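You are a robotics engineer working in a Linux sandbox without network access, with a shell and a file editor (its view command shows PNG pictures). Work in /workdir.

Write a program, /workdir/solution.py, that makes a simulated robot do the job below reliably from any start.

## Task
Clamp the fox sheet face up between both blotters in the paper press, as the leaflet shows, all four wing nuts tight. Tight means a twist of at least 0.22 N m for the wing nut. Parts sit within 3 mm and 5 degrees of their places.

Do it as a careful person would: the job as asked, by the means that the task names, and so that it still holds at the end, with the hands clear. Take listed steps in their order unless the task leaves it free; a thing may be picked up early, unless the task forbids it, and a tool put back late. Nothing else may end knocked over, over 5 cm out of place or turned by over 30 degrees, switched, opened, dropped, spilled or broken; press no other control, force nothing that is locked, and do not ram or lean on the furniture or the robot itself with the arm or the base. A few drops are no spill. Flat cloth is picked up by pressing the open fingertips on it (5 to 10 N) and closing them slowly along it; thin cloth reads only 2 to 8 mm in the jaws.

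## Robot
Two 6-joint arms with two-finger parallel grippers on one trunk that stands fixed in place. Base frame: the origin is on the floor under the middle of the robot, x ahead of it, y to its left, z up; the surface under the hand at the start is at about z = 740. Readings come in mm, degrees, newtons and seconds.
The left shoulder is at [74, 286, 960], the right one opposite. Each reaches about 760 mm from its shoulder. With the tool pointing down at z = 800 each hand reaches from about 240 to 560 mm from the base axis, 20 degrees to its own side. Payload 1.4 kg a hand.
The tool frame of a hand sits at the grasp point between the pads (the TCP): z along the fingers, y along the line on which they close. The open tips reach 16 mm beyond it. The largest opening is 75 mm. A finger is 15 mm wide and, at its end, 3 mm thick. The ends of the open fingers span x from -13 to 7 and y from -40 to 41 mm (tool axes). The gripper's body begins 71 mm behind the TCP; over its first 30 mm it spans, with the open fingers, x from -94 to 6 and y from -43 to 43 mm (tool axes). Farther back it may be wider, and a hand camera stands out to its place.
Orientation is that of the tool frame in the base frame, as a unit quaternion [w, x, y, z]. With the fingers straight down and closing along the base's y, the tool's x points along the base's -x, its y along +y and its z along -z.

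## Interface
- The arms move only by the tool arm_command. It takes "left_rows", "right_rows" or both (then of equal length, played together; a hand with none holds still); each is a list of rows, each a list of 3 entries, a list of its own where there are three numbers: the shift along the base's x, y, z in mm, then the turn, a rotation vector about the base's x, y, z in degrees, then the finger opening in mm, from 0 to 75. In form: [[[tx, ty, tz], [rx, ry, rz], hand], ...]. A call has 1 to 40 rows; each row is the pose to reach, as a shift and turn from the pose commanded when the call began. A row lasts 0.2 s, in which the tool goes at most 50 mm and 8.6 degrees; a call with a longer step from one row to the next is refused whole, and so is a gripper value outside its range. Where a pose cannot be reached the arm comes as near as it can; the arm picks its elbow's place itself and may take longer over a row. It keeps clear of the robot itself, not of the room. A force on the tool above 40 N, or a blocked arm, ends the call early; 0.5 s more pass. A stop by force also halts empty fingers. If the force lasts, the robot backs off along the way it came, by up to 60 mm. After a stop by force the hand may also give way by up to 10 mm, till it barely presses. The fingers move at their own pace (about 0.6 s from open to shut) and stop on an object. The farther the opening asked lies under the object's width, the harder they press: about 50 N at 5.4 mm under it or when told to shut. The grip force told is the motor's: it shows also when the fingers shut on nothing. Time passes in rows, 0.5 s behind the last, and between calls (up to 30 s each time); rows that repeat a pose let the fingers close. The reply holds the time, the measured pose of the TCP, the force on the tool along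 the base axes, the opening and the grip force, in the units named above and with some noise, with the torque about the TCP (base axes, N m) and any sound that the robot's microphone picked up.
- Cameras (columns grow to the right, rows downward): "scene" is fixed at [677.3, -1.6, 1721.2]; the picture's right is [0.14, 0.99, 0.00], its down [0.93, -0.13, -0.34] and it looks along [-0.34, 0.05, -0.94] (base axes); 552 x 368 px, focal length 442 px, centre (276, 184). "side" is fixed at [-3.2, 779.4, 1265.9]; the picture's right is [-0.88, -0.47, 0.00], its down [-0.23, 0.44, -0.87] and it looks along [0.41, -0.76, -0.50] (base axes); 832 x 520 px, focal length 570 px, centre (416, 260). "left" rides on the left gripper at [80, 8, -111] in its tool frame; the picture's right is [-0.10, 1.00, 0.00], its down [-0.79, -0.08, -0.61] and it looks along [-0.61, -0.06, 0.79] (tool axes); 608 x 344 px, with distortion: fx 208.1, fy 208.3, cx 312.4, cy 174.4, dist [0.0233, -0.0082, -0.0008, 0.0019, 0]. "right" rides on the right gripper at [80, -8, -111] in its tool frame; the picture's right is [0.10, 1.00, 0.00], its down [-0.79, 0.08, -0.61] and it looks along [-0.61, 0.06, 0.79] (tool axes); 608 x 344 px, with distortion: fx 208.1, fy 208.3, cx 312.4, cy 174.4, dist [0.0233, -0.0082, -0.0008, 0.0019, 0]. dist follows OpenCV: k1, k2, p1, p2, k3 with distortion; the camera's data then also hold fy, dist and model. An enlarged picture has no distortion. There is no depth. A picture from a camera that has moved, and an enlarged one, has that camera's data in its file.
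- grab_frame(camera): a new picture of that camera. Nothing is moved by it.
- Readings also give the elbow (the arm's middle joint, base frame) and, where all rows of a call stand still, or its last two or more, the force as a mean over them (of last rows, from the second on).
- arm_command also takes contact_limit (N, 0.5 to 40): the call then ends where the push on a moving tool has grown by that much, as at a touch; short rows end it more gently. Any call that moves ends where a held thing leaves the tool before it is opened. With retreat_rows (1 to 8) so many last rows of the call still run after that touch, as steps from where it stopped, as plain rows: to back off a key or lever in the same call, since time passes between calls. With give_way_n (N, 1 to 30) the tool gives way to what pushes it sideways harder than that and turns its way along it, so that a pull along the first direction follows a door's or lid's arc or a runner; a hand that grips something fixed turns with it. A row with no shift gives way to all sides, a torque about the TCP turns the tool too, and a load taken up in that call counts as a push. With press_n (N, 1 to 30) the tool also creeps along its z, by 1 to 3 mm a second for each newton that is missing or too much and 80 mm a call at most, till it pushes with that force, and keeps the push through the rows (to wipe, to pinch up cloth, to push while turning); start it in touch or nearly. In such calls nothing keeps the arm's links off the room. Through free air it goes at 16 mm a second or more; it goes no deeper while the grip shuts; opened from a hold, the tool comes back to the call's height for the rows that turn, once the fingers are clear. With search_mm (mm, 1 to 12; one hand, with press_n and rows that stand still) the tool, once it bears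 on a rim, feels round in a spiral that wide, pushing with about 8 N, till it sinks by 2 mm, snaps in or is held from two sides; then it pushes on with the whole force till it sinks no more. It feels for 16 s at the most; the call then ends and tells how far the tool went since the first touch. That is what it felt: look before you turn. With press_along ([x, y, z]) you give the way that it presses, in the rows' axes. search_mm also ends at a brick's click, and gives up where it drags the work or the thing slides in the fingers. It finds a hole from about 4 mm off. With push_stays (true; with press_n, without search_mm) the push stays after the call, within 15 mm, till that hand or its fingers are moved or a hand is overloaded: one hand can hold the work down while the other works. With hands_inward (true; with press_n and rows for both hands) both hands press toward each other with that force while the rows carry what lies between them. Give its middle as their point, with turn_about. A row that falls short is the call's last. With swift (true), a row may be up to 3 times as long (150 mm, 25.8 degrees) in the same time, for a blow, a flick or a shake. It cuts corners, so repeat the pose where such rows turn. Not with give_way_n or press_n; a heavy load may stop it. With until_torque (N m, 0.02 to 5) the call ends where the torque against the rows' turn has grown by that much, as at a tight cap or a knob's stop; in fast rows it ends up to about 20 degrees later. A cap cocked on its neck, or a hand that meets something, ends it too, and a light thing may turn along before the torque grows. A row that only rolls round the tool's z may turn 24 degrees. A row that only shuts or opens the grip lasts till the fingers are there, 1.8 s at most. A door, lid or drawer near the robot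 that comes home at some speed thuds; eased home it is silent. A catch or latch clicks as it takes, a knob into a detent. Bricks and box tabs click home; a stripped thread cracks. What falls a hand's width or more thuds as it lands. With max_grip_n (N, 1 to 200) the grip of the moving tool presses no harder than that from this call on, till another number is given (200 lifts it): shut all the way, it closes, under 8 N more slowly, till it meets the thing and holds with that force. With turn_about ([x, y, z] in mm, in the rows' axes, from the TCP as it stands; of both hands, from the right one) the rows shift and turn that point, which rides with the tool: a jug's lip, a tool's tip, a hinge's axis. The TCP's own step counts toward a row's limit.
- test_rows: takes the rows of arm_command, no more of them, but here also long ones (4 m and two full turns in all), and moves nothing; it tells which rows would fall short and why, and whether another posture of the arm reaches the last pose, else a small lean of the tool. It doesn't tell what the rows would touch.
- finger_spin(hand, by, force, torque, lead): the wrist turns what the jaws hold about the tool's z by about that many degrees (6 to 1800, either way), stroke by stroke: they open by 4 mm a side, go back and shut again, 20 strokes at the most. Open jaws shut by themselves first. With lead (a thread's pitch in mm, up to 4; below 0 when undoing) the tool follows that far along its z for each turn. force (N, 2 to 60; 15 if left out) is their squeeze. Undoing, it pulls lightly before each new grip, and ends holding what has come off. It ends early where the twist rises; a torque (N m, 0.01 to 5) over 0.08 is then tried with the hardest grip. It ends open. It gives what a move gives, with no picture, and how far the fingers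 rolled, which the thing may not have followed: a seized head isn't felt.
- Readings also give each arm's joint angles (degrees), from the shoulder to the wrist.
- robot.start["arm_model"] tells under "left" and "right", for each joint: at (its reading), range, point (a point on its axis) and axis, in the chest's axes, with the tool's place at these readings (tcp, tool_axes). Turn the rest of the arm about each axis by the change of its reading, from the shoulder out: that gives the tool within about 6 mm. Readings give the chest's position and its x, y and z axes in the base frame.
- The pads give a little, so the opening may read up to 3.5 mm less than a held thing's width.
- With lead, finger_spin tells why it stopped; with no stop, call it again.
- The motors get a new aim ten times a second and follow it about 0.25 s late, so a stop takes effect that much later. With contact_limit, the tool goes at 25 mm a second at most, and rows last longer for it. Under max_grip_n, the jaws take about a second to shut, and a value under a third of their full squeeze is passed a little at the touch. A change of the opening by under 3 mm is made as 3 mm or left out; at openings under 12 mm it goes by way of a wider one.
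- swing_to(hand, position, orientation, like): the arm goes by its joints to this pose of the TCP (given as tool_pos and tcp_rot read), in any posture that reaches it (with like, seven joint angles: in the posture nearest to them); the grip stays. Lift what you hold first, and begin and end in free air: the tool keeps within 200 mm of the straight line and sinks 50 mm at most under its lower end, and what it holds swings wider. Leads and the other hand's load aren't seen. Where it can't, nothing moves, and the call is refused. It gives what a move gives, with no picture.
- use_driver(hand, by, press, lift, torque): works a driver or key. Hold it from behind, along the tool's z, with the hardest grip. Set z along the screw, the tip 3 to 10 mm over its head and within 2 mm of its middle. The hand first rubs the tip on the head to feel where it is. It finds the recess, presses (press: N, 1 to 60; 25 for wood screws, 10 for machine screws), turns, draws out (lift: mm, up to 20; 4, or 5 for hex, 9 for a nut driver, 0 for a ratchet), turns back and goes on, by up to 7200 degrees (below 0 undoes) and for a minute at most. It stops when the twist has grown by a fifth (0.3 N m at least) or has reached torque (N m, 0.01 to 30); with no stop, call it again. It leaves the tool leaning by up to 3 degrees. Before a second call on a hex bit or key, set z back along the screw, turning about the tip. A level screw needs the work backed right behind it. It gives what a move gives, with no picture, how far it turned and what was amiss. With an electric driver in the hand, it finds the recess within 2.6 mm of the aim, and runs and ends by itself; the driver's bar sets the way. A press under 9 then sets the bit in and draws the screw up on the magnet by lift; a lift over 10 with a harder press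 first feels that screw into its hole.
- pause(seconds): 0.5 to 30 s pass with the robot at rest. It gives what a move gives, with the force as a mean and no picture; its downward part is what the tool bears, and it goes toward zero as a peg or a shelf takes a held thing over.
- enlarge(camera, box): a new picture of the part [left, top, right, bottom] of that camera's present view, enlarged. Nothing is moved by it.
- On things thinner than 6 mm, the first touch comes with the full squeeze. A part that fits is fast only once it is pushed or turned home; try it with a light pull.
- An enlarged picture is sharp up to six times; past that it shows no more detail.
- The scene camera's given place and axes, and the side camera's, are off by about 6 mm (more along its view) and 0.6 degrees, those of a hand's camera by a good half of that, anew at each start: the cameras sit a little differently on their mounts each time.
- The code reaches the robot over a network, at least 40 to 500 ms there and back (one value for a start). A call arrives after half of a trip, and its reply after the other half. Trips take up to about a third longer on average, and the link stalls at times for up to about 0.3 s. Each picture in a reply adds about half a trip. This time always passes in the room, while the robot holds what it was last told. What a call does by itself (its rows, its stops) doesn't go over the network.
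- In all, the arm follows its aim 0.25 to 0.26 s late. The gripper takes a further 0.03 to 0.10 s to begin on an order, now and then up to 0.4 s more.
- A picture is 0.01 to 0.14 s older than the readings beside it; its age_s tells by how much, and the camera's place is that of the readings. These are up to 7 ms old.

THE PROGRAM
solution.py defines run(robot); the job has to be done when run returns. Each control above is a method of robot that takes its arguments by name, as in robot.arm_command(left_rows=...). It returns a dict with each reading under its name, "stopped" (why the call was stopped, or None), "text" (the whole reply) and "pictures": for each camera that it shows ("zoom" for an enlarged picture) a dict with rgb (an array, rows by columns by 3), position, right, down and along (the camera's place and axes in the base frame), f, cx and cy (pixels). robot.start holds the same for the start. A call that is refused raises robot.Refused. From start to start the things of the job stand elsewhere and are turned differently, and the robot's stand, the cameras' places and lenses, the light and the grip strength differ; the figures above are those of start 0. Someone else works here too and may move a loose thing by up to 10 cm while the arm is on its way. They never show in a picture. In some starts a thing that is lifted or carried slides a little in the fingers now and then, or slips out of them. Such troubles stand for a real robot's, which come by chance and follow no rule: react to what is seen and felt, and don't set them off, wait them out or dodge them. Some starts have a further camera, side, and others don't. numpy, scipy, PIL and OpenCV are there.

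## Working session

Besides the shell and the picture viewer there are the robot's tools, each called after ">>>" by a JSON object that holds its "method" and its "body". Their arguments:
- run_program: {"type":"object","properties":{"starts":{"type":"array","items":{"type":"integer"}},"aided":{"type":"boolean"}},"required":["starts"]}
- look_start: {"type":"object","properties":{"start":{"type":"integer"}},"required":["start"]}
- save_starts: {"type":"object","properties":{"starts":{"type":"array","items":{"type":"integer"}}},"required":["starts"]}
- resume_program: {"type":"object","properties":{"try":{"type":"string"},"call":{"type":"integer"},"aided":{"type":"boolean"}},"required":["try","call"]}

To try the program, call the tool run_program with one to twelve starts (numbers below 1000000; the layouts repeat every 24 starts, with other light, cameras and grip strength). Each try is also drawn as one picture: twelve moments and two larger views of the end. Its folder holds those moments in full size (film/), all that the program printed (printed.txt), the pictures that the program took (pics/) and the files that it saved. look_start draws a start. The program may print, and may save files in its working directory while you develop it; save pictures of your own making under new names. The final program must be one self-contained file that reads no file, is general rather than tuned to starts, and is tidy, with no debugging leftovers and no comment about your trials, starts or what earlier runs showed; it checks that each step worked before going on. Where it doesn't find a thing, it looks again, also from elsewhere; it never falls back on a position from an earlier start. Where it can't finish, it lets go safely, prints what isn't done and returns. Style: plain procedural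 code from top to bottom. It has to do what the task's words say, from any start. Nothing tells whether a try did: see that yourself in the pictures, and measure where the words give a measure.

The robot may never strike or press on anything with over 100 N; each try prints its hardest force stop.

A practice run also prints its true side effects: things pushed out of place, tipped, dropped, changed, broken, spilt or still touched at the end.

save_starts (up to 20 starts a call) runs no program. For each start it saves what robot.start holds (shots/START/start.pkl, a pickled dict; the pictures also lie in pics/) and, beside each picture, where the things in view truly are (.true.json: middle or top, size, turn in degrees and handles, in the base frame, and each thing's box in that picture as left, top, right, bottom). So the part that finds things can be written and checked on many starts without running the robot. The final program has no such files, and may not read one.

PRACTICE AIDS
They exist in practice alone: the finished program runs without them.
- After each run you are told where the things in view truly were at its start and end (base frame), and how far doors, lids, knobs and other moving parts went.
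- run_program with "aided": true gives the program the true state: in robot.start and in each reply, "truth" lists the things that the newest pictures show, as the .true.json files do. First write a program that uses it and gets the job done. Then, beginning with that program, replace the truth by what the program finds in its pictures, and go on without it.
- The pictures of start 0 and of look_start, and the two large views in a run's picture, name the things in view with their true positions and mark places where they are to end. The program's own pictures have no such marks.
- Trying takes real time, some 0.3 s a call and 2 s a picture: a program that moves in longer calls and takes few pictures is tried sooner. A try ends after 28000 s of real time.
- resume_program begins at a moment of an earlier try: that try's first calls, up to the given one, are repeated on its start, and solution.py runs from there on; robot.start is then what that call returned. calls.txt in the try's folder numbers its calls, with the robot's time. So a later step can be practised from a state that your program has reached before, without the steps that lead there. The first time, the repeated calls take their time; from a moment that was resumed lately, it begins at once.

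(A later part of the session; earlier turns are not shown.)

```bash
cd /workdir && cat src/j_small.py src/k_nuts.py
```

```text
# ---------------------------------------------------------------- washers and nuts in the hand

# With this lean the wrist stands over the fingertips, so the arm hardly moves as they turn.
SPIN_LEAN = 11


def lies_flat(part):
    return tilt_of(part.T) < 14


def underside(kind):
    return kind.middle[2] - kind.half[2]


def grip_size(part, turn=0):
    """The part's width where it is gripped, and the opening with which the fingers come."""
    if part.kind is WASHER:
        return 22, 36
    if turn % 180:
        width = np.ptp(apply(part.T, np.vstack(NUT.body)) @ grip_pose(part, turn, 0)[:3, 1])
        return width, width + 12
    return (16, 30) if lies_flat(part) else (39.5, 54)


def grip_pose(part, turn, lean, back=0):
    """The tool round a washer, the hub of a standing nut or the wing tips of a lying one; it may stay back by some mm."""
    T = part.T
    if lies_flat(part):
        bottom = apply(T, underside(part.kind) * Z)
        point, yaw, level = bottom + 4 * Z, heading(T[:3, 0]), bottom[2]
    elif part.kind is WASHER:
        point, yaw, level = apply(T, 3 * Z), heading(T[:3, 2]), max(BOARD_Z, T[2, 3] - 9)
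    else:
        point, yaw, level = apply(T, 12 * Z), heading(T[:3, 0]) + 90, apply(T, np.vstack(NUT.body))[:, 2].min()
    return tips_round(point - back * rot(Z, yaw + turn)[:, 0], pointing_down(yaw + turn, lean), level)


def roomiest(arm, choices, opening, skip, lift=45):
    """Of the choices (tool pose, yaw), the room to spare and the yaw of the best; the wrist is rather left straight."""
    rated = []
    for T, yaw in choices:
        room = min(15, room_for(arm, T, opening, skip, lift=lift))
        rated.append((room - abs(joints_for(arm, T)[0][5]) / 200 + whim() * (room > 4), room, yaw))
    return max(rated)[1:]


def best_grip(arm, part, lean, original=None):
    """The room to spare and the turn of the best grip with this lean; a part may be a stand-in for its original."""
    turns = range(0, 360, 20) if part.kind is WASHER and lies_flat(part) else (0, 180)
    return roomiest(arm, [(grip_pose(part, turn, lean), turn) for turn in turns], grip_size(part)[1], [name_of(original or part)])


def pick_small(arm, part, turn, lean, back=0):
    """Takes a washer or a nut, unless the hand's camera shows it lying otherwise than was thought; tells which."""
    width, opening = grip_size(part, turn)
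    travel(arm, shifted(grip_pose(part, turn, lean, back), 42 * Z), opening)
    if not look_at(arm, part, 18):
        return False
    above = shifted(grip_pose(part, turn, lean, back), (np.ptp(apply(part.T, np.vstack(part.kind.body))[:, 2]) + 4) * Z)
    checked(glide(arm, above))
    settle(arm, above, 1.2)
    if not look_at(arm, part, 6):
        checked(rise(arm, 25))
        return False
    T = grip_pose(part, turn, lean, back)
    bear_down(arm, T)
    log("down", between(T, tool_pose(arm)), arm.force)  # DEV
    if tool_pose(arm)[2, 3] > T[2, 3] + 4:
        raise Trouble("the fingers did not get down beside the part")
    take_hold(arm, part, width, width - 3 if back or part.kind is NUT and turn % 180 else 3.5, job.force if width > 30 else 200)
    carry(arm, inv(T) @ part.T)
    checked(send(arm, [forward(arm, arm.q)]))
    checked(rise(arm, 35))
    return True


def in_tool_axes(arm, view):
    back = inv(tool_pose(arm))
    return SimpleNamespace(**{**vars(view), "T": back @ view.T, "screens": [apply(back, body) for body in view.screens]})


def see_hold(arm, view):
    """Measures how the small part lies in the hand; that it has sunk or tipped is believed only where it is plain."""
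    view, kind = in_tool_axes(arm, view), arm.held.kind
    hold, found = best_fit(view, kind, [shifted(arm.hold, x * X) for x in (0, 2, -2, -5)], 2.5, [4, 0.3, 0.02, 0.05, 0.05, 3], 0.75)
    sunk, sunk_fit = best_fit(view, kind, [hold, shifted(hold, [-2, 0, 3])], 2.5, [4, 0.3, 2, 0.05, 0.05, 3], max(0.7, found))
    tipped, tipped_fit = best_fit(view, kind, [sunk], 2.5, [4, 0.3, 2, 0.05, 8, 3])
    show("hold", view, hold[:3, 3], found, sunk[:3, 3], sunk_fit, between(arm.hold, tipped)[4], tipped_fit)  # DEV
    if abs(sunk[2, 3] - hold[2, 3]) > 2 and sunk_fit > found + 0.03:
        hold, found = sunk, sunk_fit
    if abs(between(hold, tipped)[4]) > 3 and tipped_fit > found + 0.1:
        hold, found = tipped, tipped_fit
    if found < 0.4:
        raise Trouble("the part is no longer in the hand as it was")
    carry(arm, hold)


# ---------------------------------------------------------------- putting parts on the studs

def new_seats():
    """For each stud, in crosswise order: the parts on it, and how far its nut has come."""
    return [SimpleNamespace(index=i, washer=None, nut=None, down=False, tight=False) for i in (0, 2, 1, 3)]


def stud_tip(seat, base=None):
    return apply(job.base if base is None else base, STUDS[seat.index] + STUD_HEIGHT * Z)


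def bare_length(seat):
    return STUD_HEIGHT - stack_height(3) - PLATE_THICK - (8 if seat.washer else 0)


def bare_stud(seat):
    """The stud as far as it shows, in axes at its tip."""
    length = bare_length(seat)
    marks = [circle(-length * Z, 11, 40) + (dark_inside,)] if seat.washer else []
    return make_kind([np.vstack([cylinder(4, -length, -1), circle(0 * Z, 3, 32)[0]])], steely, any_edge, 0.8, marks)


def on_stud(seat, yaw, lean, base=None):
    """The tool pose in which the hand holds a part that is all the way down on the stud."""
    bottom = stud_tip(seat, base) - bare_length(seat) * Z
    return tips_round(bottom + 4 * Z, pointing_down(yaw, lean), bottom[2])


def names_at(seat):
    return ["stud%d" % seat.index] + [name_of(part) for part in (seat.washer, seat.nut) if part]


def best_approach(arm, seat, lean):
    """The room to spare and the yaw with which a washer is best put on this stud."""
    yaws = heading(stud_tip(seat) - arm.root) + np.arange(-100, 101, 20)
    return roomiest(arm, [(on_stud(seat, yaw, lean), yaw) for yaw in yaws], 36, names_at(seat), 60)


def find_stud(view, seat, tip, reach):
    T, found = locate(view, bare_stud(seat), [flat(*tip)], reach, [reach, reach, 0.4, 0.01, 0.01, 0.01])
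    show("stud", view, T[:3, 3] - tip, found)  # DEV
    if found < 0.4:
        raise Trouble("a stud is not where it was seen")
    return T[:3, 3]


def see_stud(arm, seat, tip, reach):
    """Measures in one picture the part in the hand and the stud below it; returns the stud's tip."""
    body = np.vstack(arm.held.kind.body)
    view = hand_view(arm, np.vstack([apply(tool_pose(arm) @ arm.hold, body), tip, tip - 20 * Z]), reach + 6)
    see_hold(arm, view)
    view.screens += [apply(tool_pose(arm) @ arm.hold, piece) for piece in arm.held.kind.body]
    return find_stud(view, seat, tip, reach)


def holding_over(arm, tip, yaw, gap):
    """The tool pose that holds the part level and its underside gap mm over the tip."""
    R = inv(arm.hold)[:3, :3]
    T = flat(*tip + (gap - underside(arm.held.kind)) * Z, yaw - heading(-R[:, 0]))
    return T @ inv(arm.hold)


def gap_over(arm, tip):
    return apply(tool_pose(arm) @ arm.hold, underside(arm.held.kind) * Z) - tip


def landing(arm, tip):
    """How far from the tip the held part comes down when the arm dips."""
    gap = gap_over(arm, tip)
    return (gap + (gap[2] + 0.5) * dip_way(arm))[:2]


def line_up(arm, seat, tip, yaw, aside):
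    """Aims the held part, from just above, at the stud, guided by the hand's camera; returns the stud's tip."""
    hover = shifted(holding_over(arm, tip, yaw, 0), -7 * dip_way(arm))
    checked(glide(arm, hover, speed=10))
    for _ in range(4):
        if not 3 < gap_over(arm, tip)[2] < 11 or np.hypot(*landing(arm, tip)) > 4:
            settle(arm, shifted(holding_over(arm, tip, yaw, 0), -7 * dip_way(arm)), 3, 3)
        trim(arm, lambda: landing(arm, tip) - aside)
        tip = see_stud(arm, seat, tip, 3)
        log("lined", landing(arm, tip), gap_over(arm, tip)[2])  # DEV
        if np.hypot(*landing(arm, tip) - aside) < 0.7:
            break
    return tip


def touch_downs(arm, seat, yaw):
    """Lets the held part down on the stud, again and again with a slightly other aim; yields the stud's tip."""
    travel(arm, holding_over(arm, stud_tip(seat), yaw, 28))
    tip = see_stud(arm, seat, stud_tip(seat), 18)
    for ahead, across in ((0, 0), (0, 0), (1.3, 0), (-1.3, 0), (0, 1.3), (0, -1.3)):
        tip = line_up(arm, seat, tip, yaw, (rot(Z, yaw) @ [ahead, across, 0])[:2])
        dip(arm, gap_over(arm, tip)[2] + 10)
        log("touch", gap_over(arm, tip), arm.force)  # DEV
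        yield tip
        checked(rise(arm, 10 - gap_over(arm, tip)[2], 5))
    raise Trouble("a washer or a nut does not go on its stud")


def washer_place(seat, tip):
    return flat(*tip - (bare_length(seat) - 4) * Z)


def washer_is_on(view, seat, tip):
    """Whether the view shows a washer lying round this stud, which had none."""
    place = washer_place(seat, tip)
    view.screens.append(apply(flat(*tip), cylinder(4.5, 4 - bare_length(seat), 0)))
    T, found = best_fit(view, WASHER, [place], 3, [2, 2, 0.05, 0.05, 0.05, 0.05])
    show("seated", view, between(place, T), found)  # DEV
    return found > 0.45 and np.linalg.norm(between(place, T)[:2]) < 4


def fit_washer(arm, seat, yaw):
    for tip in touch_downs(arm, seat, yaw):
        if gap_over(arm, tip)[2] > -4:
            push(arm, -4 * Z)
        if gap_over(arm, tip)[2] < -4:
            break
    checked(glide(arm, holding_over(arm, tip, yaw, 2 - bare_length(seat)), speed=5))
    washer = arm.held
    let_go(arm, 36)
    checked(rise(arm, 35))
    if not washer_is_on(hand_view(arm, washer_place(seat, tip)[:3, 3], 28), seat, tip):
        raise Trouble("a washer did not stay on its stud")
    washer.T, washer.state, seat.washer = washer_place(seat, stud_tip(seat)), "on", washer


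# ---------------------------------------------------------------- wing nuts

PITCH, NUT_OPENING = 1.25, 56
# The nuts are first left this far over their washers, so that none of them tips the plate.
SLACK = 0.9
TIGHT_TORQUE = 0.36


def middle_yaw(arm, point):
    """The yaw of the hand over the point at which the wrist can turn equally far both ways."""
    outward = heading(point - arm.root)
    return outward - joints_for(arm, round_hub(point, outward))[0][5]


def spin_room(arm, seat, base=None):
    """The room to spare that the arm has for half-turn strokes at this stud."""
    outward, room = heading(stud_tip(seat, base) - arm.root), 99
    for turn in (0, 90, -90, 45, -45):
        T = on_stud(seat, outward + turn, SPIN_LEAN, base)
        room = min(room, joints_for(arm, shifted(T, 40 * Z))[1], joints_for(arm, T)[1])
        if room < 0 or room_for(arm, T, NUT_OPENING, ["stud", "part", "base", "plate", "handle"], lift=40) < 0:
            return -1
    return room


def spinners(seat):
    """The arms that can turn a nut on this stud, the one with the most room first."""
    rated = [(spin_room(arm, seat), arm) for arm in job.arms]
    return [arm for room, arm in sorted(rated, key=lambda r: -r[0]) if room > 0]


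def round_hub(bottom, yaw):
    """The tool pose with the fingers round the hub of a nut whose underside is at this point."""
    return tips_round(bottom + 6 * Z, pointing_down(yaw, SPIN_LEAN), bottom[2] + 3)


def swing(arm, T, axis, degrees, speed=25, **options):
    """Takes the tool from T round the upright line through the point axis."""
    poses = [turned(T, axis, Z, a) for a in np.linspace(0, degrees, int(abs(degrees) / 12) + 2)[1:]]
    return glide(arm, *poses, speed=speed, **options)


def see_nut(arm, seat, foot, gap, yaws):
    """Measures a nut on its stud: the middle of the washer's top, the gap between them and the wings' heading."""
    view = hand_view(arm, [foot - 8 * Z, foot + 30 * Z], 28)
    nut, found = locate(view, NUT, [flat(*foot + gap * Z, yaw) for yaw in yaws], 12, [10, 10, 0.02, 0.02, 0.02, 8])
    own = SimpleNamespace(**{**vars(view), "screens": view.screens + [apply(nut, piece) for piece in NUT.body]})
    under = flat(*nut[:2, 3], foot[2] - 4)
    away = unit((foot - view.T[:3, 3]) * [1, 1, 0])
    rim = make_kind(WASHER.body, darkness, dark_inside, 1)
    washer, washer_fit = best_fit(own, rim, [shifted(under, d * away) for d in (0, 3, -3, 6, -6)], 3,
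                                  [5, 5, 0.02, 0.02, 0.02, 0.02], 0.7)
    show("washer", own, washer[:3, 3] - foot, washer_fit)  # DEV
    foot, sight = apply(washer, 4 * Z), nut[:3, 3] - view.T[:3, 3]
    gap = nut[2, 3] - foot[2] + sight[2] * ((foot - nut[:3, 3]) @ away) / (sight @ away)
    nut, found = best_fit(view, NUT, [pose(nut[:3, :3], foot + gap * Z)], 1.5, [0.1, 0.1, 3, 0.02, 0.02, 5])
    show("nut", view, nut[2, 3] - foot[2], heading(nut[:3, 0]), found)  # DEV
    if found < 0.2 or washer_fit < 0.35 or not -3 < nut[2, 3] - foot[2] < 11:
        raise Trouble("a nut does not stand on its stud as it should")
    gap = max(0, nut[2, 3] - foot[2])
    seat.nut.T = flat(*stud_tip(seat) + (gap - bare_length(seat)) * Z, heading(nut[:3, 0]))
    return foot, gap, heading(nut[:3, 0])


def check_studs():
    """Looks with the fixed camera whether a washer or a nut has stayed on a stud or has left it."""
    for seat in job.seats:
        tip = stud_tip(seat)
        view = scene_view(tip, 40)
        rings = np.array([circle(tip + 10 * Z, radius, 48)[0] for radius in (11, 13, 15, 17)])
        brass = brassy(sample(view.image, project(view, rings))).reshape(8, -1).mean(0).max()
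        show("census", view, seat.index, brass)  # DEV
        if not seat.washer and washer_is_on(view, seat, tip):
            seat.washer = new_part(WASHER, washer_place(seat, tip), "on")
            job.washers.append(seat.washer)
        elif seat.washer and not seat.nut and brass > 0.25:
            seat.nut = new_part(NUT, flat(*tip - 3 * Z), "on")
            job.nuts.append(seat.nut)
        elif seat.nut and not seat.down and brass < 0.1:
            seat.nut.state, seat.nut = "loose", None


def start_nut(arm, seat):
    """Sets the held nut on the stud, gives it half a turn and tries with a light pull that the thread has taken."""
    yaw = middle_yaw(arm, stud_tip(seat)) + 90
    for tip in touch_downs(arm, seat, yaw):
        checked(swing(arm, holding_over(arm, tip, yaw, -9), tip, -180, 18))
        checked(glide(arm, holding_over(arm, tip, yaw - 180, 7), speed=4))
        log("pull", gap_over(arm, tip), arm.force)  # DEV
        if gap_over(arm, tip)[2] < 2.5 and arm.force[2] < -2.5:
            break
        checked(glide(arm, holding_over(arm, tip, yaw - 180, 12), speed=4))
        checked(swing(arm, holding_over(arm, tip, yaw - 180, 12), tip, 180))
    checked(send(arm, [forward(arm, arm.q)]))
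    seat.nut = arm.held
    let_go(arm, NUT_OPENING, "on")


def wings_at(arm, foot, wings):
    """The yaw that lines the fingers up with the wings, and how far the wrist can turn on from there."""
    middle = middle_yaw(arm, foot)
    ahead = 18 + wrap(wings - middle - 18, 180)
    return middle + ahead, ahead + 108


def come_to_nut(arm, seat):
    """Brings the open fingers to a nut on its stud and measures it."""
    foot = stud_tip(seat) - bare_length(seat) * Z
    gap, wings = seat.nut.T[2, 3] - foot[2], heading(seat.nut.T[:3, 0])
    if np.linalg.norm(tool_pose(arm)[:3, 3] - foot) > 45:
        travel(arm, shifted(round_hub(foot + gap * Z, wings_at(arm, foot, wings)[0]), 26 * Z), NUT_OPENING)
    return see_nut(arm, seat, foot, gap, wings + np.arange(0, 180, 15))


def shut_round(arm, T, width):
    """Shuts the fingers at T on a hub or a stud; goes higher where they meet the washer and lower where they miss."""
    opening = arm.opening
    for _ in range(4):
        settle(arm, T, 1.5, 3)
        gap = fingers(arm, 0)
        log("hub", between(T, tool_pose(arm))[:3], gap)  # DEV
        if width - 4 < gap < width + 2:
            return T
        fingers(arm, opening)
        T = shifted(T, (tool_pose(arm)[2, 3] - T[2, 3] + (3 if gap > width else -3)) * Z)
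        checked(glide(arm, T, speed=5))
    raise Trouble("the fingers did not close on a nut or a stud as they should")


def take_hub(arm, bottom, yaw):
    """Turns the open fingers round the stud to the yaw and shuts them on the nut's hub."""
    T, here, outward = round_hub(bottom, yaw), tool_pose(arm), heading(bottom - arm.root)
    start = outward + wrap(heading(-here[:3, 0]) - outward)
    height = (here[2, 3] - T[2, 3]) * (here[2, 3] - T[2, 3] > 8)
    if abs(yaw - start) > 3:
        checked(swing(arm, shifted(round_hub(bottom, start), height * Z), bottom, yaw - start))
    if height:
        checked(glide(arm, T, speed=10))
    return shut_round(arm, T, 16)


def turn_nut(arm, bottom, wings, degrees, torque, speed):
    """Turns a nut in strokes by the degrees or up to the torque; tells whether the torque stopped it."""
    while degrees > 20:
        yaw, travel_left = wings_at(arm, bottom, wings)
        stroke = min(degrees, 180, travel_left)
        reply = swing(arm, take_hub(arm, bottom, yaw), bottom, -stroke, speed, until_torque=torque)
        log("stroke", stroke, wrap(yaw - heading(-tool_pose(arm)[:3, 0]) - 90) + 90, arm.torque[2], arm.gap, reply["stopped"])  # DEV
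        fingers(arm, NUT_OPENING)
        if reply["stopped"]:
            regain(arm)
            return True
        bottom, wings, degrees = bottom - stroke * PITCH / 360 * Z, yaw - stroke + 1, degrees - stroke
    return False


def run_down(arm, seat):
    """Turns a started nut down until it is close over its washer."""
    for _ in range(5):
        foot, gap, wings = come_to_nut(arm, seat)
        degrees = (gap - SLACK) / PITCH * 360
        seat.down = degrees < 90
        if seat.down:
            break
        turn_nut(arm, foot + gap * Z, wings, min(degrees, 1260), 0.2, 25)
    checked(rise(arm, 35))
    if not seat.down:
        raise Trouble("a nut does not run down")


def tighten(arm, seat):
    """Turns a nut by half a turn at the most; tells whether it got tight and how far it went."""
    foot, gap, wings = come_to_nut(arm, seat)
    tight = turn_nut(arm, foot + gap * Z, wings, 180, TIGHT_TORQUE, 7.5)
    went = (wings - see_nut(arm, seat, foot, gap, wings + np.arange(0, 180, 15))[2] + 10) % 180 - 10
    log("TIGHTEN", seat.index, gap, tight, went)  # DEV
    checked(rise(arm, 35))
    return tight, went
```

```bash
cd /workdir && cat src/l_moving.py src/m_steps.py
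```

```text
# ---------------------------------------------------------------- moving things to where the arms can work

# The larger this is, in square mm, the later the towed press swings in behind its stud.
SWING_LAG = 36000


def see_press(guesses, reach):
    """Measures with the fixed camera where the closed press stands, which is near one of the guessed bases."""
    plates = [base @ inv(job.base) @ job.plate.T for base in guesses]
    view = scene_view([apply(T, corners(PRESS)) for T in plates], reach + 15)
    T, found = best_fit(view, PLATE, nudged(best_overlaps(view, PLATE, plates, reach)[0]), 5, [30, 30, 0.02, 0.02, 0.02, 5], 0.8)
    show("press", view, between(plates[0], T), found)  # DEV
    if found < 0.45:
        raise Trouble("the press is not where it was")
    press_is_at(levelled(levelled(T, job.plate.T[2, 3]) @ inv(job.plate.T) @ job.base, BASE_Z))


def leading_seat(shift):
    return max(job.seats, key=lambda seat: stud_tip(seat) @ shift)


def towed(shift):
    """Where the base ends when its leading stud is drawn along by the shift: it swings in behind that stud."""
    seat, base = leading_seat(shift), job.base
    for _ in range(5):
        tip = stud_tip(seat, base)
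        swing_in = np.degrees(np.cross(tip - base[:3, 3], shift / 5)[2] / SWING_LAG)
        base = shifted(turned(base, tip, Z, swing_in), shift / 5)
    return base


def off_path(target, points):
    """How far the points lie from the ground that the press may sweep on its way to the target."""
    way = between(job.base, target)
    return np.min([box_distance(twisted(job.base, share * way * [1, 1, 1, 1, 1, turn]), (*PRESS, 200), points)
                   for share in np.linspace(0, 1, 10) for turn in (0.3, 1.5)], axis=0)


def within_one_reach(base, spare):
    seats = sorted(job.seats, key=lambda seat: -stud_tip(seat, base)[0])
    return any(all(spin_room(arm, seat, base) > spare for seat in seats) for arm in job.arms)


def working_place():
    """The nearest place for the press where one hand can turn all four nuts."""
    if within_one_reach(job.base, 6 if job.home is None else 2) and over_board(job.base[:3, 3], -22):
        return job.base
    rack = apply(job.rack, along_sides(corners((50, 70)), 6)[0])
    shifts = sorted(itertools.product(range(-200, 41, 10), range(-105, 361, 15), [0]), key=lambda d: np.hypot(1.2 * d[0], d[1]))
    bases = [towed(np.array(shift, float)) for shift in shifts if np.hypot(*shift[:2]) > 24]
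    for inset, spare in ((72, 15), (58, 12), (45, 9), (40, 7), (32, 5)):
        for base in bases:
            if (over_board(base[:3, 3], -inset) and within_one_reach(base, spare)
                    and off_path(base, rack).min() > min(10, off_path(job.base, rack).min() - 3)):
                return base
    raise Trouble("there is no place where a hand reaches all four studs")


def haul(arm, way, weight=0.0):
    """Slides the gripped press along the twist, bearing this weight, and lets go; tells how far the hand came.

    The pull that this takes is learnt from how far the soft arm falls short or runs ahead.
    """
    start, length, share = tool_pose(arm), np.linalg.norm(way[:2]) + 0.01, 0.0
    pull = 2 * unit(way[:3])
    for _ in range(int(length / 20) + 10):
        step = 30 if (1 - share) * length > 50 else 15
        goal = twisted(start, way * min(share + step / length, 1))
        goal[2, 3] = tool_pose(arm)[2, 3]
        arm.burden = -pull - weight * Z
        checked(glide(arm, goal, speed=6))
        share = between(start, tool_pose(arm))[:2] @ way[:2] / length ** 2
        log("haul", share * length, pull[:2], between(goal, tool_pose(arm)), arm.force)  # DEV
        if (1 - share) * length < 3 or arm.adrift:
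            break
        short = between(tool_pose(arm), goal)[:3] * [1, 1, 0]
        pull = pull + (0.09 if short @ pull > 0 else 0.16) * short
        pull = pull * min(1, 16 / np.linalg.norm(pull))
    arm.burden = 0 * Z
    checked(send(arm, joint_rows(arm, [arm.q], 8)))
    come = between(start, tool_pose(arm)) * [1, 1, 0, 0, 0, 1]
    let_go(arm, NUT_OPENING, "laid")
    checked(rise(arm, 45))
    park(arm)
    return come


def take_stud(arm, seat, yaw):
    if seat.nut:
        foot, gap, wings = come_to_nut(arm, seat)
        return take_hub(arm, foot + gap * Z, wings_at(arm, foot, wings)[0])

    def round_stud(tip):
        return tips_round(tip - 4 * Z, pointing_down(yaw, SPIN_LEAN), tip[2] - 0.75 * bare_length(seat))

    tip = stud_tip(seat)
    travel(arm, shifted(round_stud(tip), 22 * Z), 36)
    tip = find_stud(hand_view(arm, [tip, tip - 20 * Z], 26), seat, tip, 18)
    checked(glide(arm, shifted(round_stud(tip), 14 * Z), round_stud(tip), speed=8))
    return shut_round(arm, round_stud(tip), 8)


def tow_press(target):
    """Draws the press along by a stud, so that nothing rubs on the sheets, which are not clamped yet."""
    seat = leading_seat(between(job.base, target)[:3])
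    shift, options = stud_tip(seat, target) - stud_tip(seat), []
    for arm, turn in itertools.product(job.arms, range(-80, 81, 20)):
        yaw = heading(stud_tip(seat) - arm.root) + turn
        T = on_stud(seat, yaw, SPIN_LEAN)
        room = min(room_for(arm, T, NUT_OPENING, names_at(seat)), joints_for(arm, shifted(T, shift + 40 * Z))[1], 12)
        options.append((room - abs(turn) / 100, arm, yaw))
    room, arm, yaw = max(options, key=lambda o: o[0])
    if room < 0:
        raise Trouble("no hand can draw the press to where it is wanted")
    log("TOW", arm.name, seat.index, shift, between(job.base, target), room)  # DEV
    job.home = job.base if job.home is None else job.home
    take_stud(arm, seat, yaw)
    guess = towed(haul(arm, np.r_[shift, 0, 0, 0])[:3])
    see_press([turned(guess, stud_tip(seat, guess), Z, a) for a in (0, 4, -4, 8, -8, 12, -12, 16, -16)], 16)
    rel("blotter", "press plate")  # DEV


def plan_slide(target):
    """The arm and the grip on the handle with which the press can be slid to the target."""
    options, skip = [], ["handle", "plate", "stud", "base"] + [name_of(part) for part in press_parts()]
    for arm, (grip, lean) in itertools.product(job.arms, handle_grips()):
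        ends = [job.plate.T @ grip, target @ inv(job.base) @ job.plate.T @ grip]
        room = room_along(arm, ends + [shifted(T, 45 * Z) for T in ends])
        if (room > 1 and posture_ok(arm, ends[0], HANDLE_OPENING, 1, skip[:2])
                and posture_ok(arm, ends[1], HANDLE_OPENING, 5, skip)):
            options.append((min(room, 24) - abs(lean) / 4, arm, grip))
    if not options:
        raise Trouble("no hand can slide the press to where it is wanted")
    return max(options, key=lambda o: o[0])[1:]


def slide_press(target):
    """Slides the clamped press by its handle, with a part of its weight taken off the board."""
    arm, grip = plan_slide(target)
    log("SLIDE", arm.name, grip[:3, 2], between(job.base, target))  # DEV
    plate = job.plate.T
    take_handle(arm, grip)
    come = haul(arm, between(job.base, target), 4)
    job.plate.T = plate
    see_press(swivelled(twisted(job.base, come), (0, 4, -4)), 20)
    rel("blotter", "press plate")  # DEV


def setting_down(kind, hold, R, spot):
    """The tool pose, turned as R, in which the held part or the fingers just touch the spot."""
    T = pose(R, spot - R @ apply(hold, kind.middle))
    lowest = np.vstack([apply(T @ hold, np.vstack(kind.body)), apply(T, TIP_CORNERS)])[:, 2].min()
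    return shifted(T, (spot[2] - lowest) * Z)


def righting_lean(hold, wanted=0):
    """The lean in which the hand holds the part most nearly at the wanted tilt, and by how much it misses that."""
    miss, lean = min((abs(tilt_of(pose(pointing_down(0, lean), 0 * Z) @ hold) - wanted), lean) for lean in range(-28, 45, 3))
    return lean, miss


def free_spots(part, near, target):
    """Places on the board with room for the fingers and off the press's way, nearest to the point first."""
    grid = itertools.product(np.arange(30 - BOARD[0], 120, 20), np.arange(30 - BOARD[1], BOARD[1] - 29, 20), [0])
    spots = apply(job.board, list(grid))
    room = clearances(np.c_[spots + 8 * Z, np.zeros(len(spots))][:, None], ["table", "board", name_of(part)]).min(0)
    spots = spots[(room > 42) & (off_path(target, spots) > 52)]
    return spots[np.argsort(np.linalg.norm(spots - near, axis=1))]


def ways_to_take(part, righting, original=None):
    """Arm, grip (turn and lean) and the lean for setting down, for the proper grips on a part; the best first.

    A nut that has tipped beyond its side is righted in steps, from one way of resting to the next.
    """
    options, tilt = [], tilt_of(part.T)
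    wanted, allowed = (0, 35) if tilt < 105 else (85, 12) if tilt < 150 else (118, 12)
    skews = (0, 10, -10, 20, -20) if part.kind is WASHER and not lies_flat(part) else (0,)
    for arm, lean in itertools.product(job.arms, range(-25, 45, 6)):
        for turn, askew in itertools.product([best_grip(arm, part, lean)[1]] if lies_flat(part) else (0, 180), skews):
            T = grip_pose(part, turn + askew, lean)
            later, miss = righting_lean(inv(T) @ part.T, wanted) if righting else (lean, 0)
            room = room_for(arm, T, grip_size(part)[1], [name_of(original or part)]) if miss < allowed else 0
            if room > 0:
                rating = min(room, 8) - miss / 2 - (abs(lean - 8) + abs(later - 8)) / 12 - abs(askew) / 2 + whim()
                options.append((rating, arm, (turn + askew, lean), later))
    return [option[1:] for option in sorted(options, key=lambda o: -o[0])]


def ways_to_pinch(part):
    """The same for any way at all to get the fingertips round a part that is hemmed in."""
    options = []
    for arm, grip in itertools.product(job.arms, itertools.product(range(0, 360, 15), range(-24, 45, 11), (0, 5, -5))):
        turn, lean, back = grip
        room = room_for(arm, grip_pose(part, *grip), grip_size(part, turn)[1], [name_of(part)])
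        if room > 0:
            rating = min(room, 5) - abs(back) / 3 - abs(lean - 8) / 12 - abs(wrap(turn, 90)) / 30 + whim()
            options.append((rating, arm, grip, lean))
    return [option[1:] for option in sorted(options, key=lambda o: -o[0])]


def plan_setting_down(arm, part, hold, lean, takers, target):
    """The tool pose that sets the part on a free spot: upright for one of the takers, else ready for righting."""
    near = np.mean([hand.root * [1, 1, 0] + [330, 0, BOARD_Z] for hand in [arm] + takers[:1]], axis=0)
    for spot in free_spots(part, near, target)[:40]:
        for turn in (0, 30, -30, 60, -60, 90, -90):
            T = setting_down(part.kind, hold, pointing_down(heading(spot - arm.root) + turn, lean), spot)
            if room_for(arm, T, grip_size(part)[1], [name_of(part)]) < 3:
                continue
            laid = SimpleNamespace(kind=part.kind, T=T @ hold)
            if tilt_of(laid.T) > 40:
                if ways_to_take(laid, True, part):
                    return T
                continue
            laid.T = levelled(laid.T, spot[2] - underside(part.kind))
            if not takers or any(best_grip(taker, laid, SPIN_LEAN, part)[0] > 4 for taker in takers):
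                return T
    return None


def set_down(arm, T):
    part = arm.held
    travel(arm, shifted(T, 35 * Z))
    settle(arm, shifted(T, 35 * Z), 3, 2)
    bear_down(arm, T, 2)
    let_go(arm, min(75, arm.gap + 16))
    checked(rise(arm, 40))
    look_at(arm, part, 14)


def moves_for(parts, takers):
    """Parts, each with ways to take it and with the hands that should reach it afterwards; the most useful first."""
    for righting, wanted in ((True, takers), (True, []), (False, [])):
        for part in parts:
            if wanted is takers or not lies_flat(part):
                yield part, ways_to_take(part, righting), wanted
    for part in parts:
        yield part, ways_to_pinch(part), []


def move_small(parts, takers, target):
    """Brings one of the washers or nuts to a free spot off the press's way, if it can be upright and to a taker."""
    for part, ways, wanted in moves_for(parts, takers):
        for arm, grip, later in ways[:12]:
            T = plan_setting_down(arm, part, inv(grip_pose(part, *grip)) @ part.T, later, wanted, target)
            if T is not None:
                log("MOVE", arm.name, part.T[:3, 3], tilt_of(part.T), grip, later, T[:3, 3])  # DEV
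                if pick_small(arm, part, *grip):
                    set_down(arm, T)
                return
    raise Trouble("no hand can move a loose part to a better place")


# ---------------------------------------------------------------- the steps of the job

def loose(parts):
    return [part for part in parts if part.state == "loose"]


def in_the_way(target):
    """The loose parts that the press would meet on its way to the target."""
    if np.linalg.norm(between(job.base, target)) < 1:
        return []
    return [part for part in loose(job.washers + job.nuts) if off_path(target, part.T[:3, 3]) < 16 + part.kind.half[0]]


def plan_washer(target):
    """The best way to bring a flat washer straight to a bare stud, or None; those in the press's way go first."""
    options, first = [], [name_of(part) for part in in_the_way(target)]
    for arm, lean in itertools.product(job.arms, (SPIN_LEAN, 0, 22)):
        takes = [best_grip(arm, part, lean) + (part,) for part in loose(job.washers) if lies_flat(part)]
        puts = [best_approach(arm, seat, lean) + (seat,) for seat in job.seats if not seat.washer]
        for (take_room, turn, part), (put_room, yaw, seat) in itertools.product(takes, puts):
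            if take_room > 0 and put_room > 3:
                rating = min(take_room, put_room, 8) - abs(lean - SPIN_LEAN) / 6 + 20 * (name_of(part) in first) + whim()
                options.append((rating, arm, part, turn, lean, seat, yaw))
    return max(options, key=lambda o: o[0])[1:] if options else None


def bring_press():
    """Looks afresh at the press's way to its working place; clears a part off that way, or else tows the press."""
    survey()
    target = working_place()
    if in_the_way(target):
        move_small(in_the_way(target), [], target)
    elif target is not job.base:
        tow_press(target)


def put_washers():
    for _ in range(20):
        bare = [seat for seat in job.seats if not seat.washer]
        if not bare:
            rel("blotter", "press plate", "spacer washer"); snapshot("washers")  # DEV
            return
        if not loose(job.washers):
            raise Trouble("a washer was not found")
        target = working_place()
        option = plan_washer(target)
        takers = [arm for arm in job.arms if any(best_approach(arm, seat, SPIN_LEAN)[0] > 3 for seat in bare)]
        if option:
            arm, part, turn, lean, seat, yaw = option
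            log("WASHER", arm.name, part.T[:3, 3], turn, lean, seat.index, yaw)  # DEV
            if pick_small(arm, part, turn, lean):
                fit_washer(arm, seat, yaw)
        elif target is job.base or takers and (in_the_way(target) or not all(map(lies_flat, loose(job.washers)))):
            first = [name_of(part) for part in in_the_way(target)]
            move_small(sorted(loose(job.washers), key=lambda w: (name_of(w) not in first, lies_flat(w))), takers, target)
        else:
            bring_press()
    raise Trouble("the washers are not all on")


def plan_nut():
    """The best way to bring a standing nut straight to a stud that has none, or None."""
    options = []
    for seat in job.seats:
        for arm in [] if seat.nut else spinners(seat):
            for part in filter(lies_flat, loose(job.nuts)):
                room, turn = best_grip(arm, part, SPIN_LEAN)
                if room > 0:
                    rating = min(room, 6) + min(spin_room(arm, seat), 10) / 2 - part.T[1, 3] / 1000 + whim()
                    options.append((rating, arm, part, turn, seat))
    return max(options, key=lambda o: o[0])[1:] if options else None


def bring_nut(bare):
    """Starts a nut on a stud or, where none lies ready for that, moves one to where it can be taken to the bare one."""
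    option = plan_nut()
    if option:
        arm, part, turn, seat = option
        log("NUT", arm.name, part.T[:3, 3], turn, seat.index)  # DEV
        if pick_small(arm, part, turn, SPIN_LEAN):
            start_nut(arm, seat)
    else:
        move_small(sorted(loose(job.nuts), key=lambda nut: -nut.T[1, 3] - 30 * whim()), spinners(bare), job.base)


def put_nuts():
    for _ in range(30):
        target = working_place()
        started = [seat for seat in job.seats if seat.nut and not seat.down]
        bare = [seat for seat in job.seats if not seat.nut]
        if target is not job.base:
            bring_press()
        elif started:
            arms = spinners(started[0])
            run_down(min(arms, key=lambda arm: np.linalg.norm(tool_pose(arm)[:3, 3] - stud_tip(started[0]))), started[0])
            snapshot("down%d" % sum(seat.down for seat in job.seats))  # DEV
        elif not bare:
            return
        elif not loose(job.nuts):
            raise Trouble("a nut was not found")
        else:
            bring_nut(bare[0])
    raise Trouble("the nuts are not all on")


def tighten_nuts():
    """Goes round crosswise until none of the nuts gives any more at the full twist."""
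    firm = 0
    for seat in job.seats * 9:
        arms = spinners(seat)
        if not arms:
            bring_press()
            continue
        tight, went = tighten(max(arms, key=lambda arm: arm.side), seat)
        firm = 0 if not tight else firm + 1 if went < 12 else 1
        rel("press plate", "wing nut", "press base")  # DEV
        if firm == 4:
            snapshot("tight")  # DEV
            return
    raise Trouble("the nuts are not all tight")


def return_press():
    for shift, turn in ((5, 3), (8, 5), (20, 10)):
        way = between(job.base, job.base if job.home is None else job.home)
        if np.linalg.norm(way[:2]) < shift and abs(way[5]) < turn:
            return
        slide_press(job.home)
    raise Trouble("the press is not back at its place")


def calibrate_arms():
    for arm in job.arms:
        if not arm.calibrated:
            calibrate(arm)
    snapshot("cal")  # DEV


# ---------------------------------------------------------------- recovery

def put_away(arm):
    """Sets a held washer or nut down on a free spot."""
    part = arm.held
    checked(rise(arm, 35))
    T = plan_setting_down(arm, part, arm.hold, righting_lean(arm.hold)[0], [], job.base)
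    if T is None:
        raise Trouble("there is no free spot for the part in the hand")
    set_down(arm, T)


def on_a_stud(part, T):
    """Whether the part is a nut that is so low over a stud that its thread may have taken."""
    return part.kind is NUT and any(np.linalg.norm(T[:3, 3] - stud_tip(seat) + 8 * Z) < 14 for seat in job.seats)


def make_safe(arm):
    """Relaxes the arm, sets down what it holds, except a sheet, and takes the hand clear."""
    part = arm.held
    arm.burden = arm.burden * Z * (not job.closed)
    note(job.robot.pause(seconds=1))
    if arm.adrift:
        regain(arm)
    send(arm, joint_rows(arm, [against_friction(arm, arm.q, arm.q)], 8))
    if any(part is sheet for sheet in job.sheets):
        checked(rise(arm, 30))
        return
    if part is job.plate and arm.gap > 12 and not job.closed:
        put_plate_back(arm)
    elif part and part is not job.plate and arm.gap > 2 and not on_a_stud(part, tool_pose(arm) @ arm.hold):
        put_away(arm)
    release(arm)


def release(arm):
    """Opens the hand where it is and takes it up where it is near anything."""
    arm.burden = 0 * Z
    let_go(arm, max(arm.opening, arm.gap + 20))
    if job.closed:
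        job.plate.T, job.plate.state = plate_place(), "laid"
    if clearance(arm_balls(arm, arm.q, arm.opening)) < 25:
        rise(arm, 40)


def lower_load(arm):
    """Lowers what the hand holds until it is just over whatever is beneath."""
    for _ in range(4):
        glide(arm, shifted(tool_pose(arm), -max(0, clearance(tool_balls(tool_pose(arm), arm.opening, arm.load))) * Z), speed=8)


def withdraw(arm):
    """Lets go safely of anything that the hand still holds and folds the arm away."""
    for action in (make_safe, lower_load, release):
        try:
            if arm.held or arm.opening < 10:
                action(arm)
        except (Trouble, job.robot.Refused) as trouble:
            print("While letting go: %s." % trouble)
    try:
        park(arm)
    except (Trouble, job.robot.Refused) as trouble:
        print("The %s arm is not folded away: %s." % (arm.name, trouble))


def progress():
    return job.stacked + job.closed + sum(bool(seat.washer) + bool(seat.nut) + seat.down for seat in job.seats)


def whim():
    """A random amount for rating a choice; it grows with the setbacks since the last progress, so other ways get tried."""
    return 2.5 * job.setbacks * job.chance.random() if job.setbacks and progress() <= job.reached else 0.0


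def attempt(step):
    """Runs a step; after trouble it makes the hands safe, looks round anew and goes on with the step."""
    job.setbacks, job.reached = 0, progress()
    while True:
        try:
            if job.troubled:
                for arm in job.arms:
                    make_safe(arm)
                survey()
                job.troubled = False
            return step()
        except (Trouble, job.robot.Refused) as trouble:
            log("TROUBLE", step.__name__, repr(trouble)); snapshot("trouble%d" % job.calls)  # DEV
            job.setbacks = 1 if progress() > job.reached else job.setbacks + 1
            job.troubled, job.reached = True, max(job.reached, progress())
            if job.setbacks == 8:
                raise Trouble(str(trouble))


def start_job(robot):
    job.robot = robot
    job.robot = Spy(robot)  # DEV
    job.arms = [make_arm("left"), make_arm("right")]
    note(robot.start)
    job.scene_pose = camera_pose(robot.start["pictures"]["scene"])
    job.sheets, job.plate = [new_part(kind, None, "racked") for kind, _, _ in SLOTS], new_part(PLATE, None)
    job.washers, job.nuts, job.seats = [], [], new_seats()
    job.base = job.home = None
    job.setbacks, job.chance = 0, np.random.default_rng(0)
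    job.stacked, job.surveyed, job.closed, job.troubled = 0, False, False, False


STEPS = [(survey, "finding the parts"), (calibrate_arms, "calibrating the arms"), (stack_sheets, "laying the sheets"),
         (lay_plate, "laying the plate"), (survey, "finding the washers and nuts"),
         (put_washers, "putting on the washers"), (put_nuts, "putting on the nuts"),
         (tighten_nuts, "tightening the nuts"), (return_press, "sliding the press back to its place")]


def do_steps(steps):
    for i, (step, _) in enumerate(steps):
        try:
            attempt(step)
        except Trouble as trouble:
            print("Not done: %s (%s)." % (", ".join(name for _, name in steps[i:]), trouble))
            return False
    return True


def run(robot):
    start_job(robot)
    if do_steps(STEPS):
        print("The press is loaded and its four nuts are tight.")
    for arm in job.arms:
        withdraw(arm)
```

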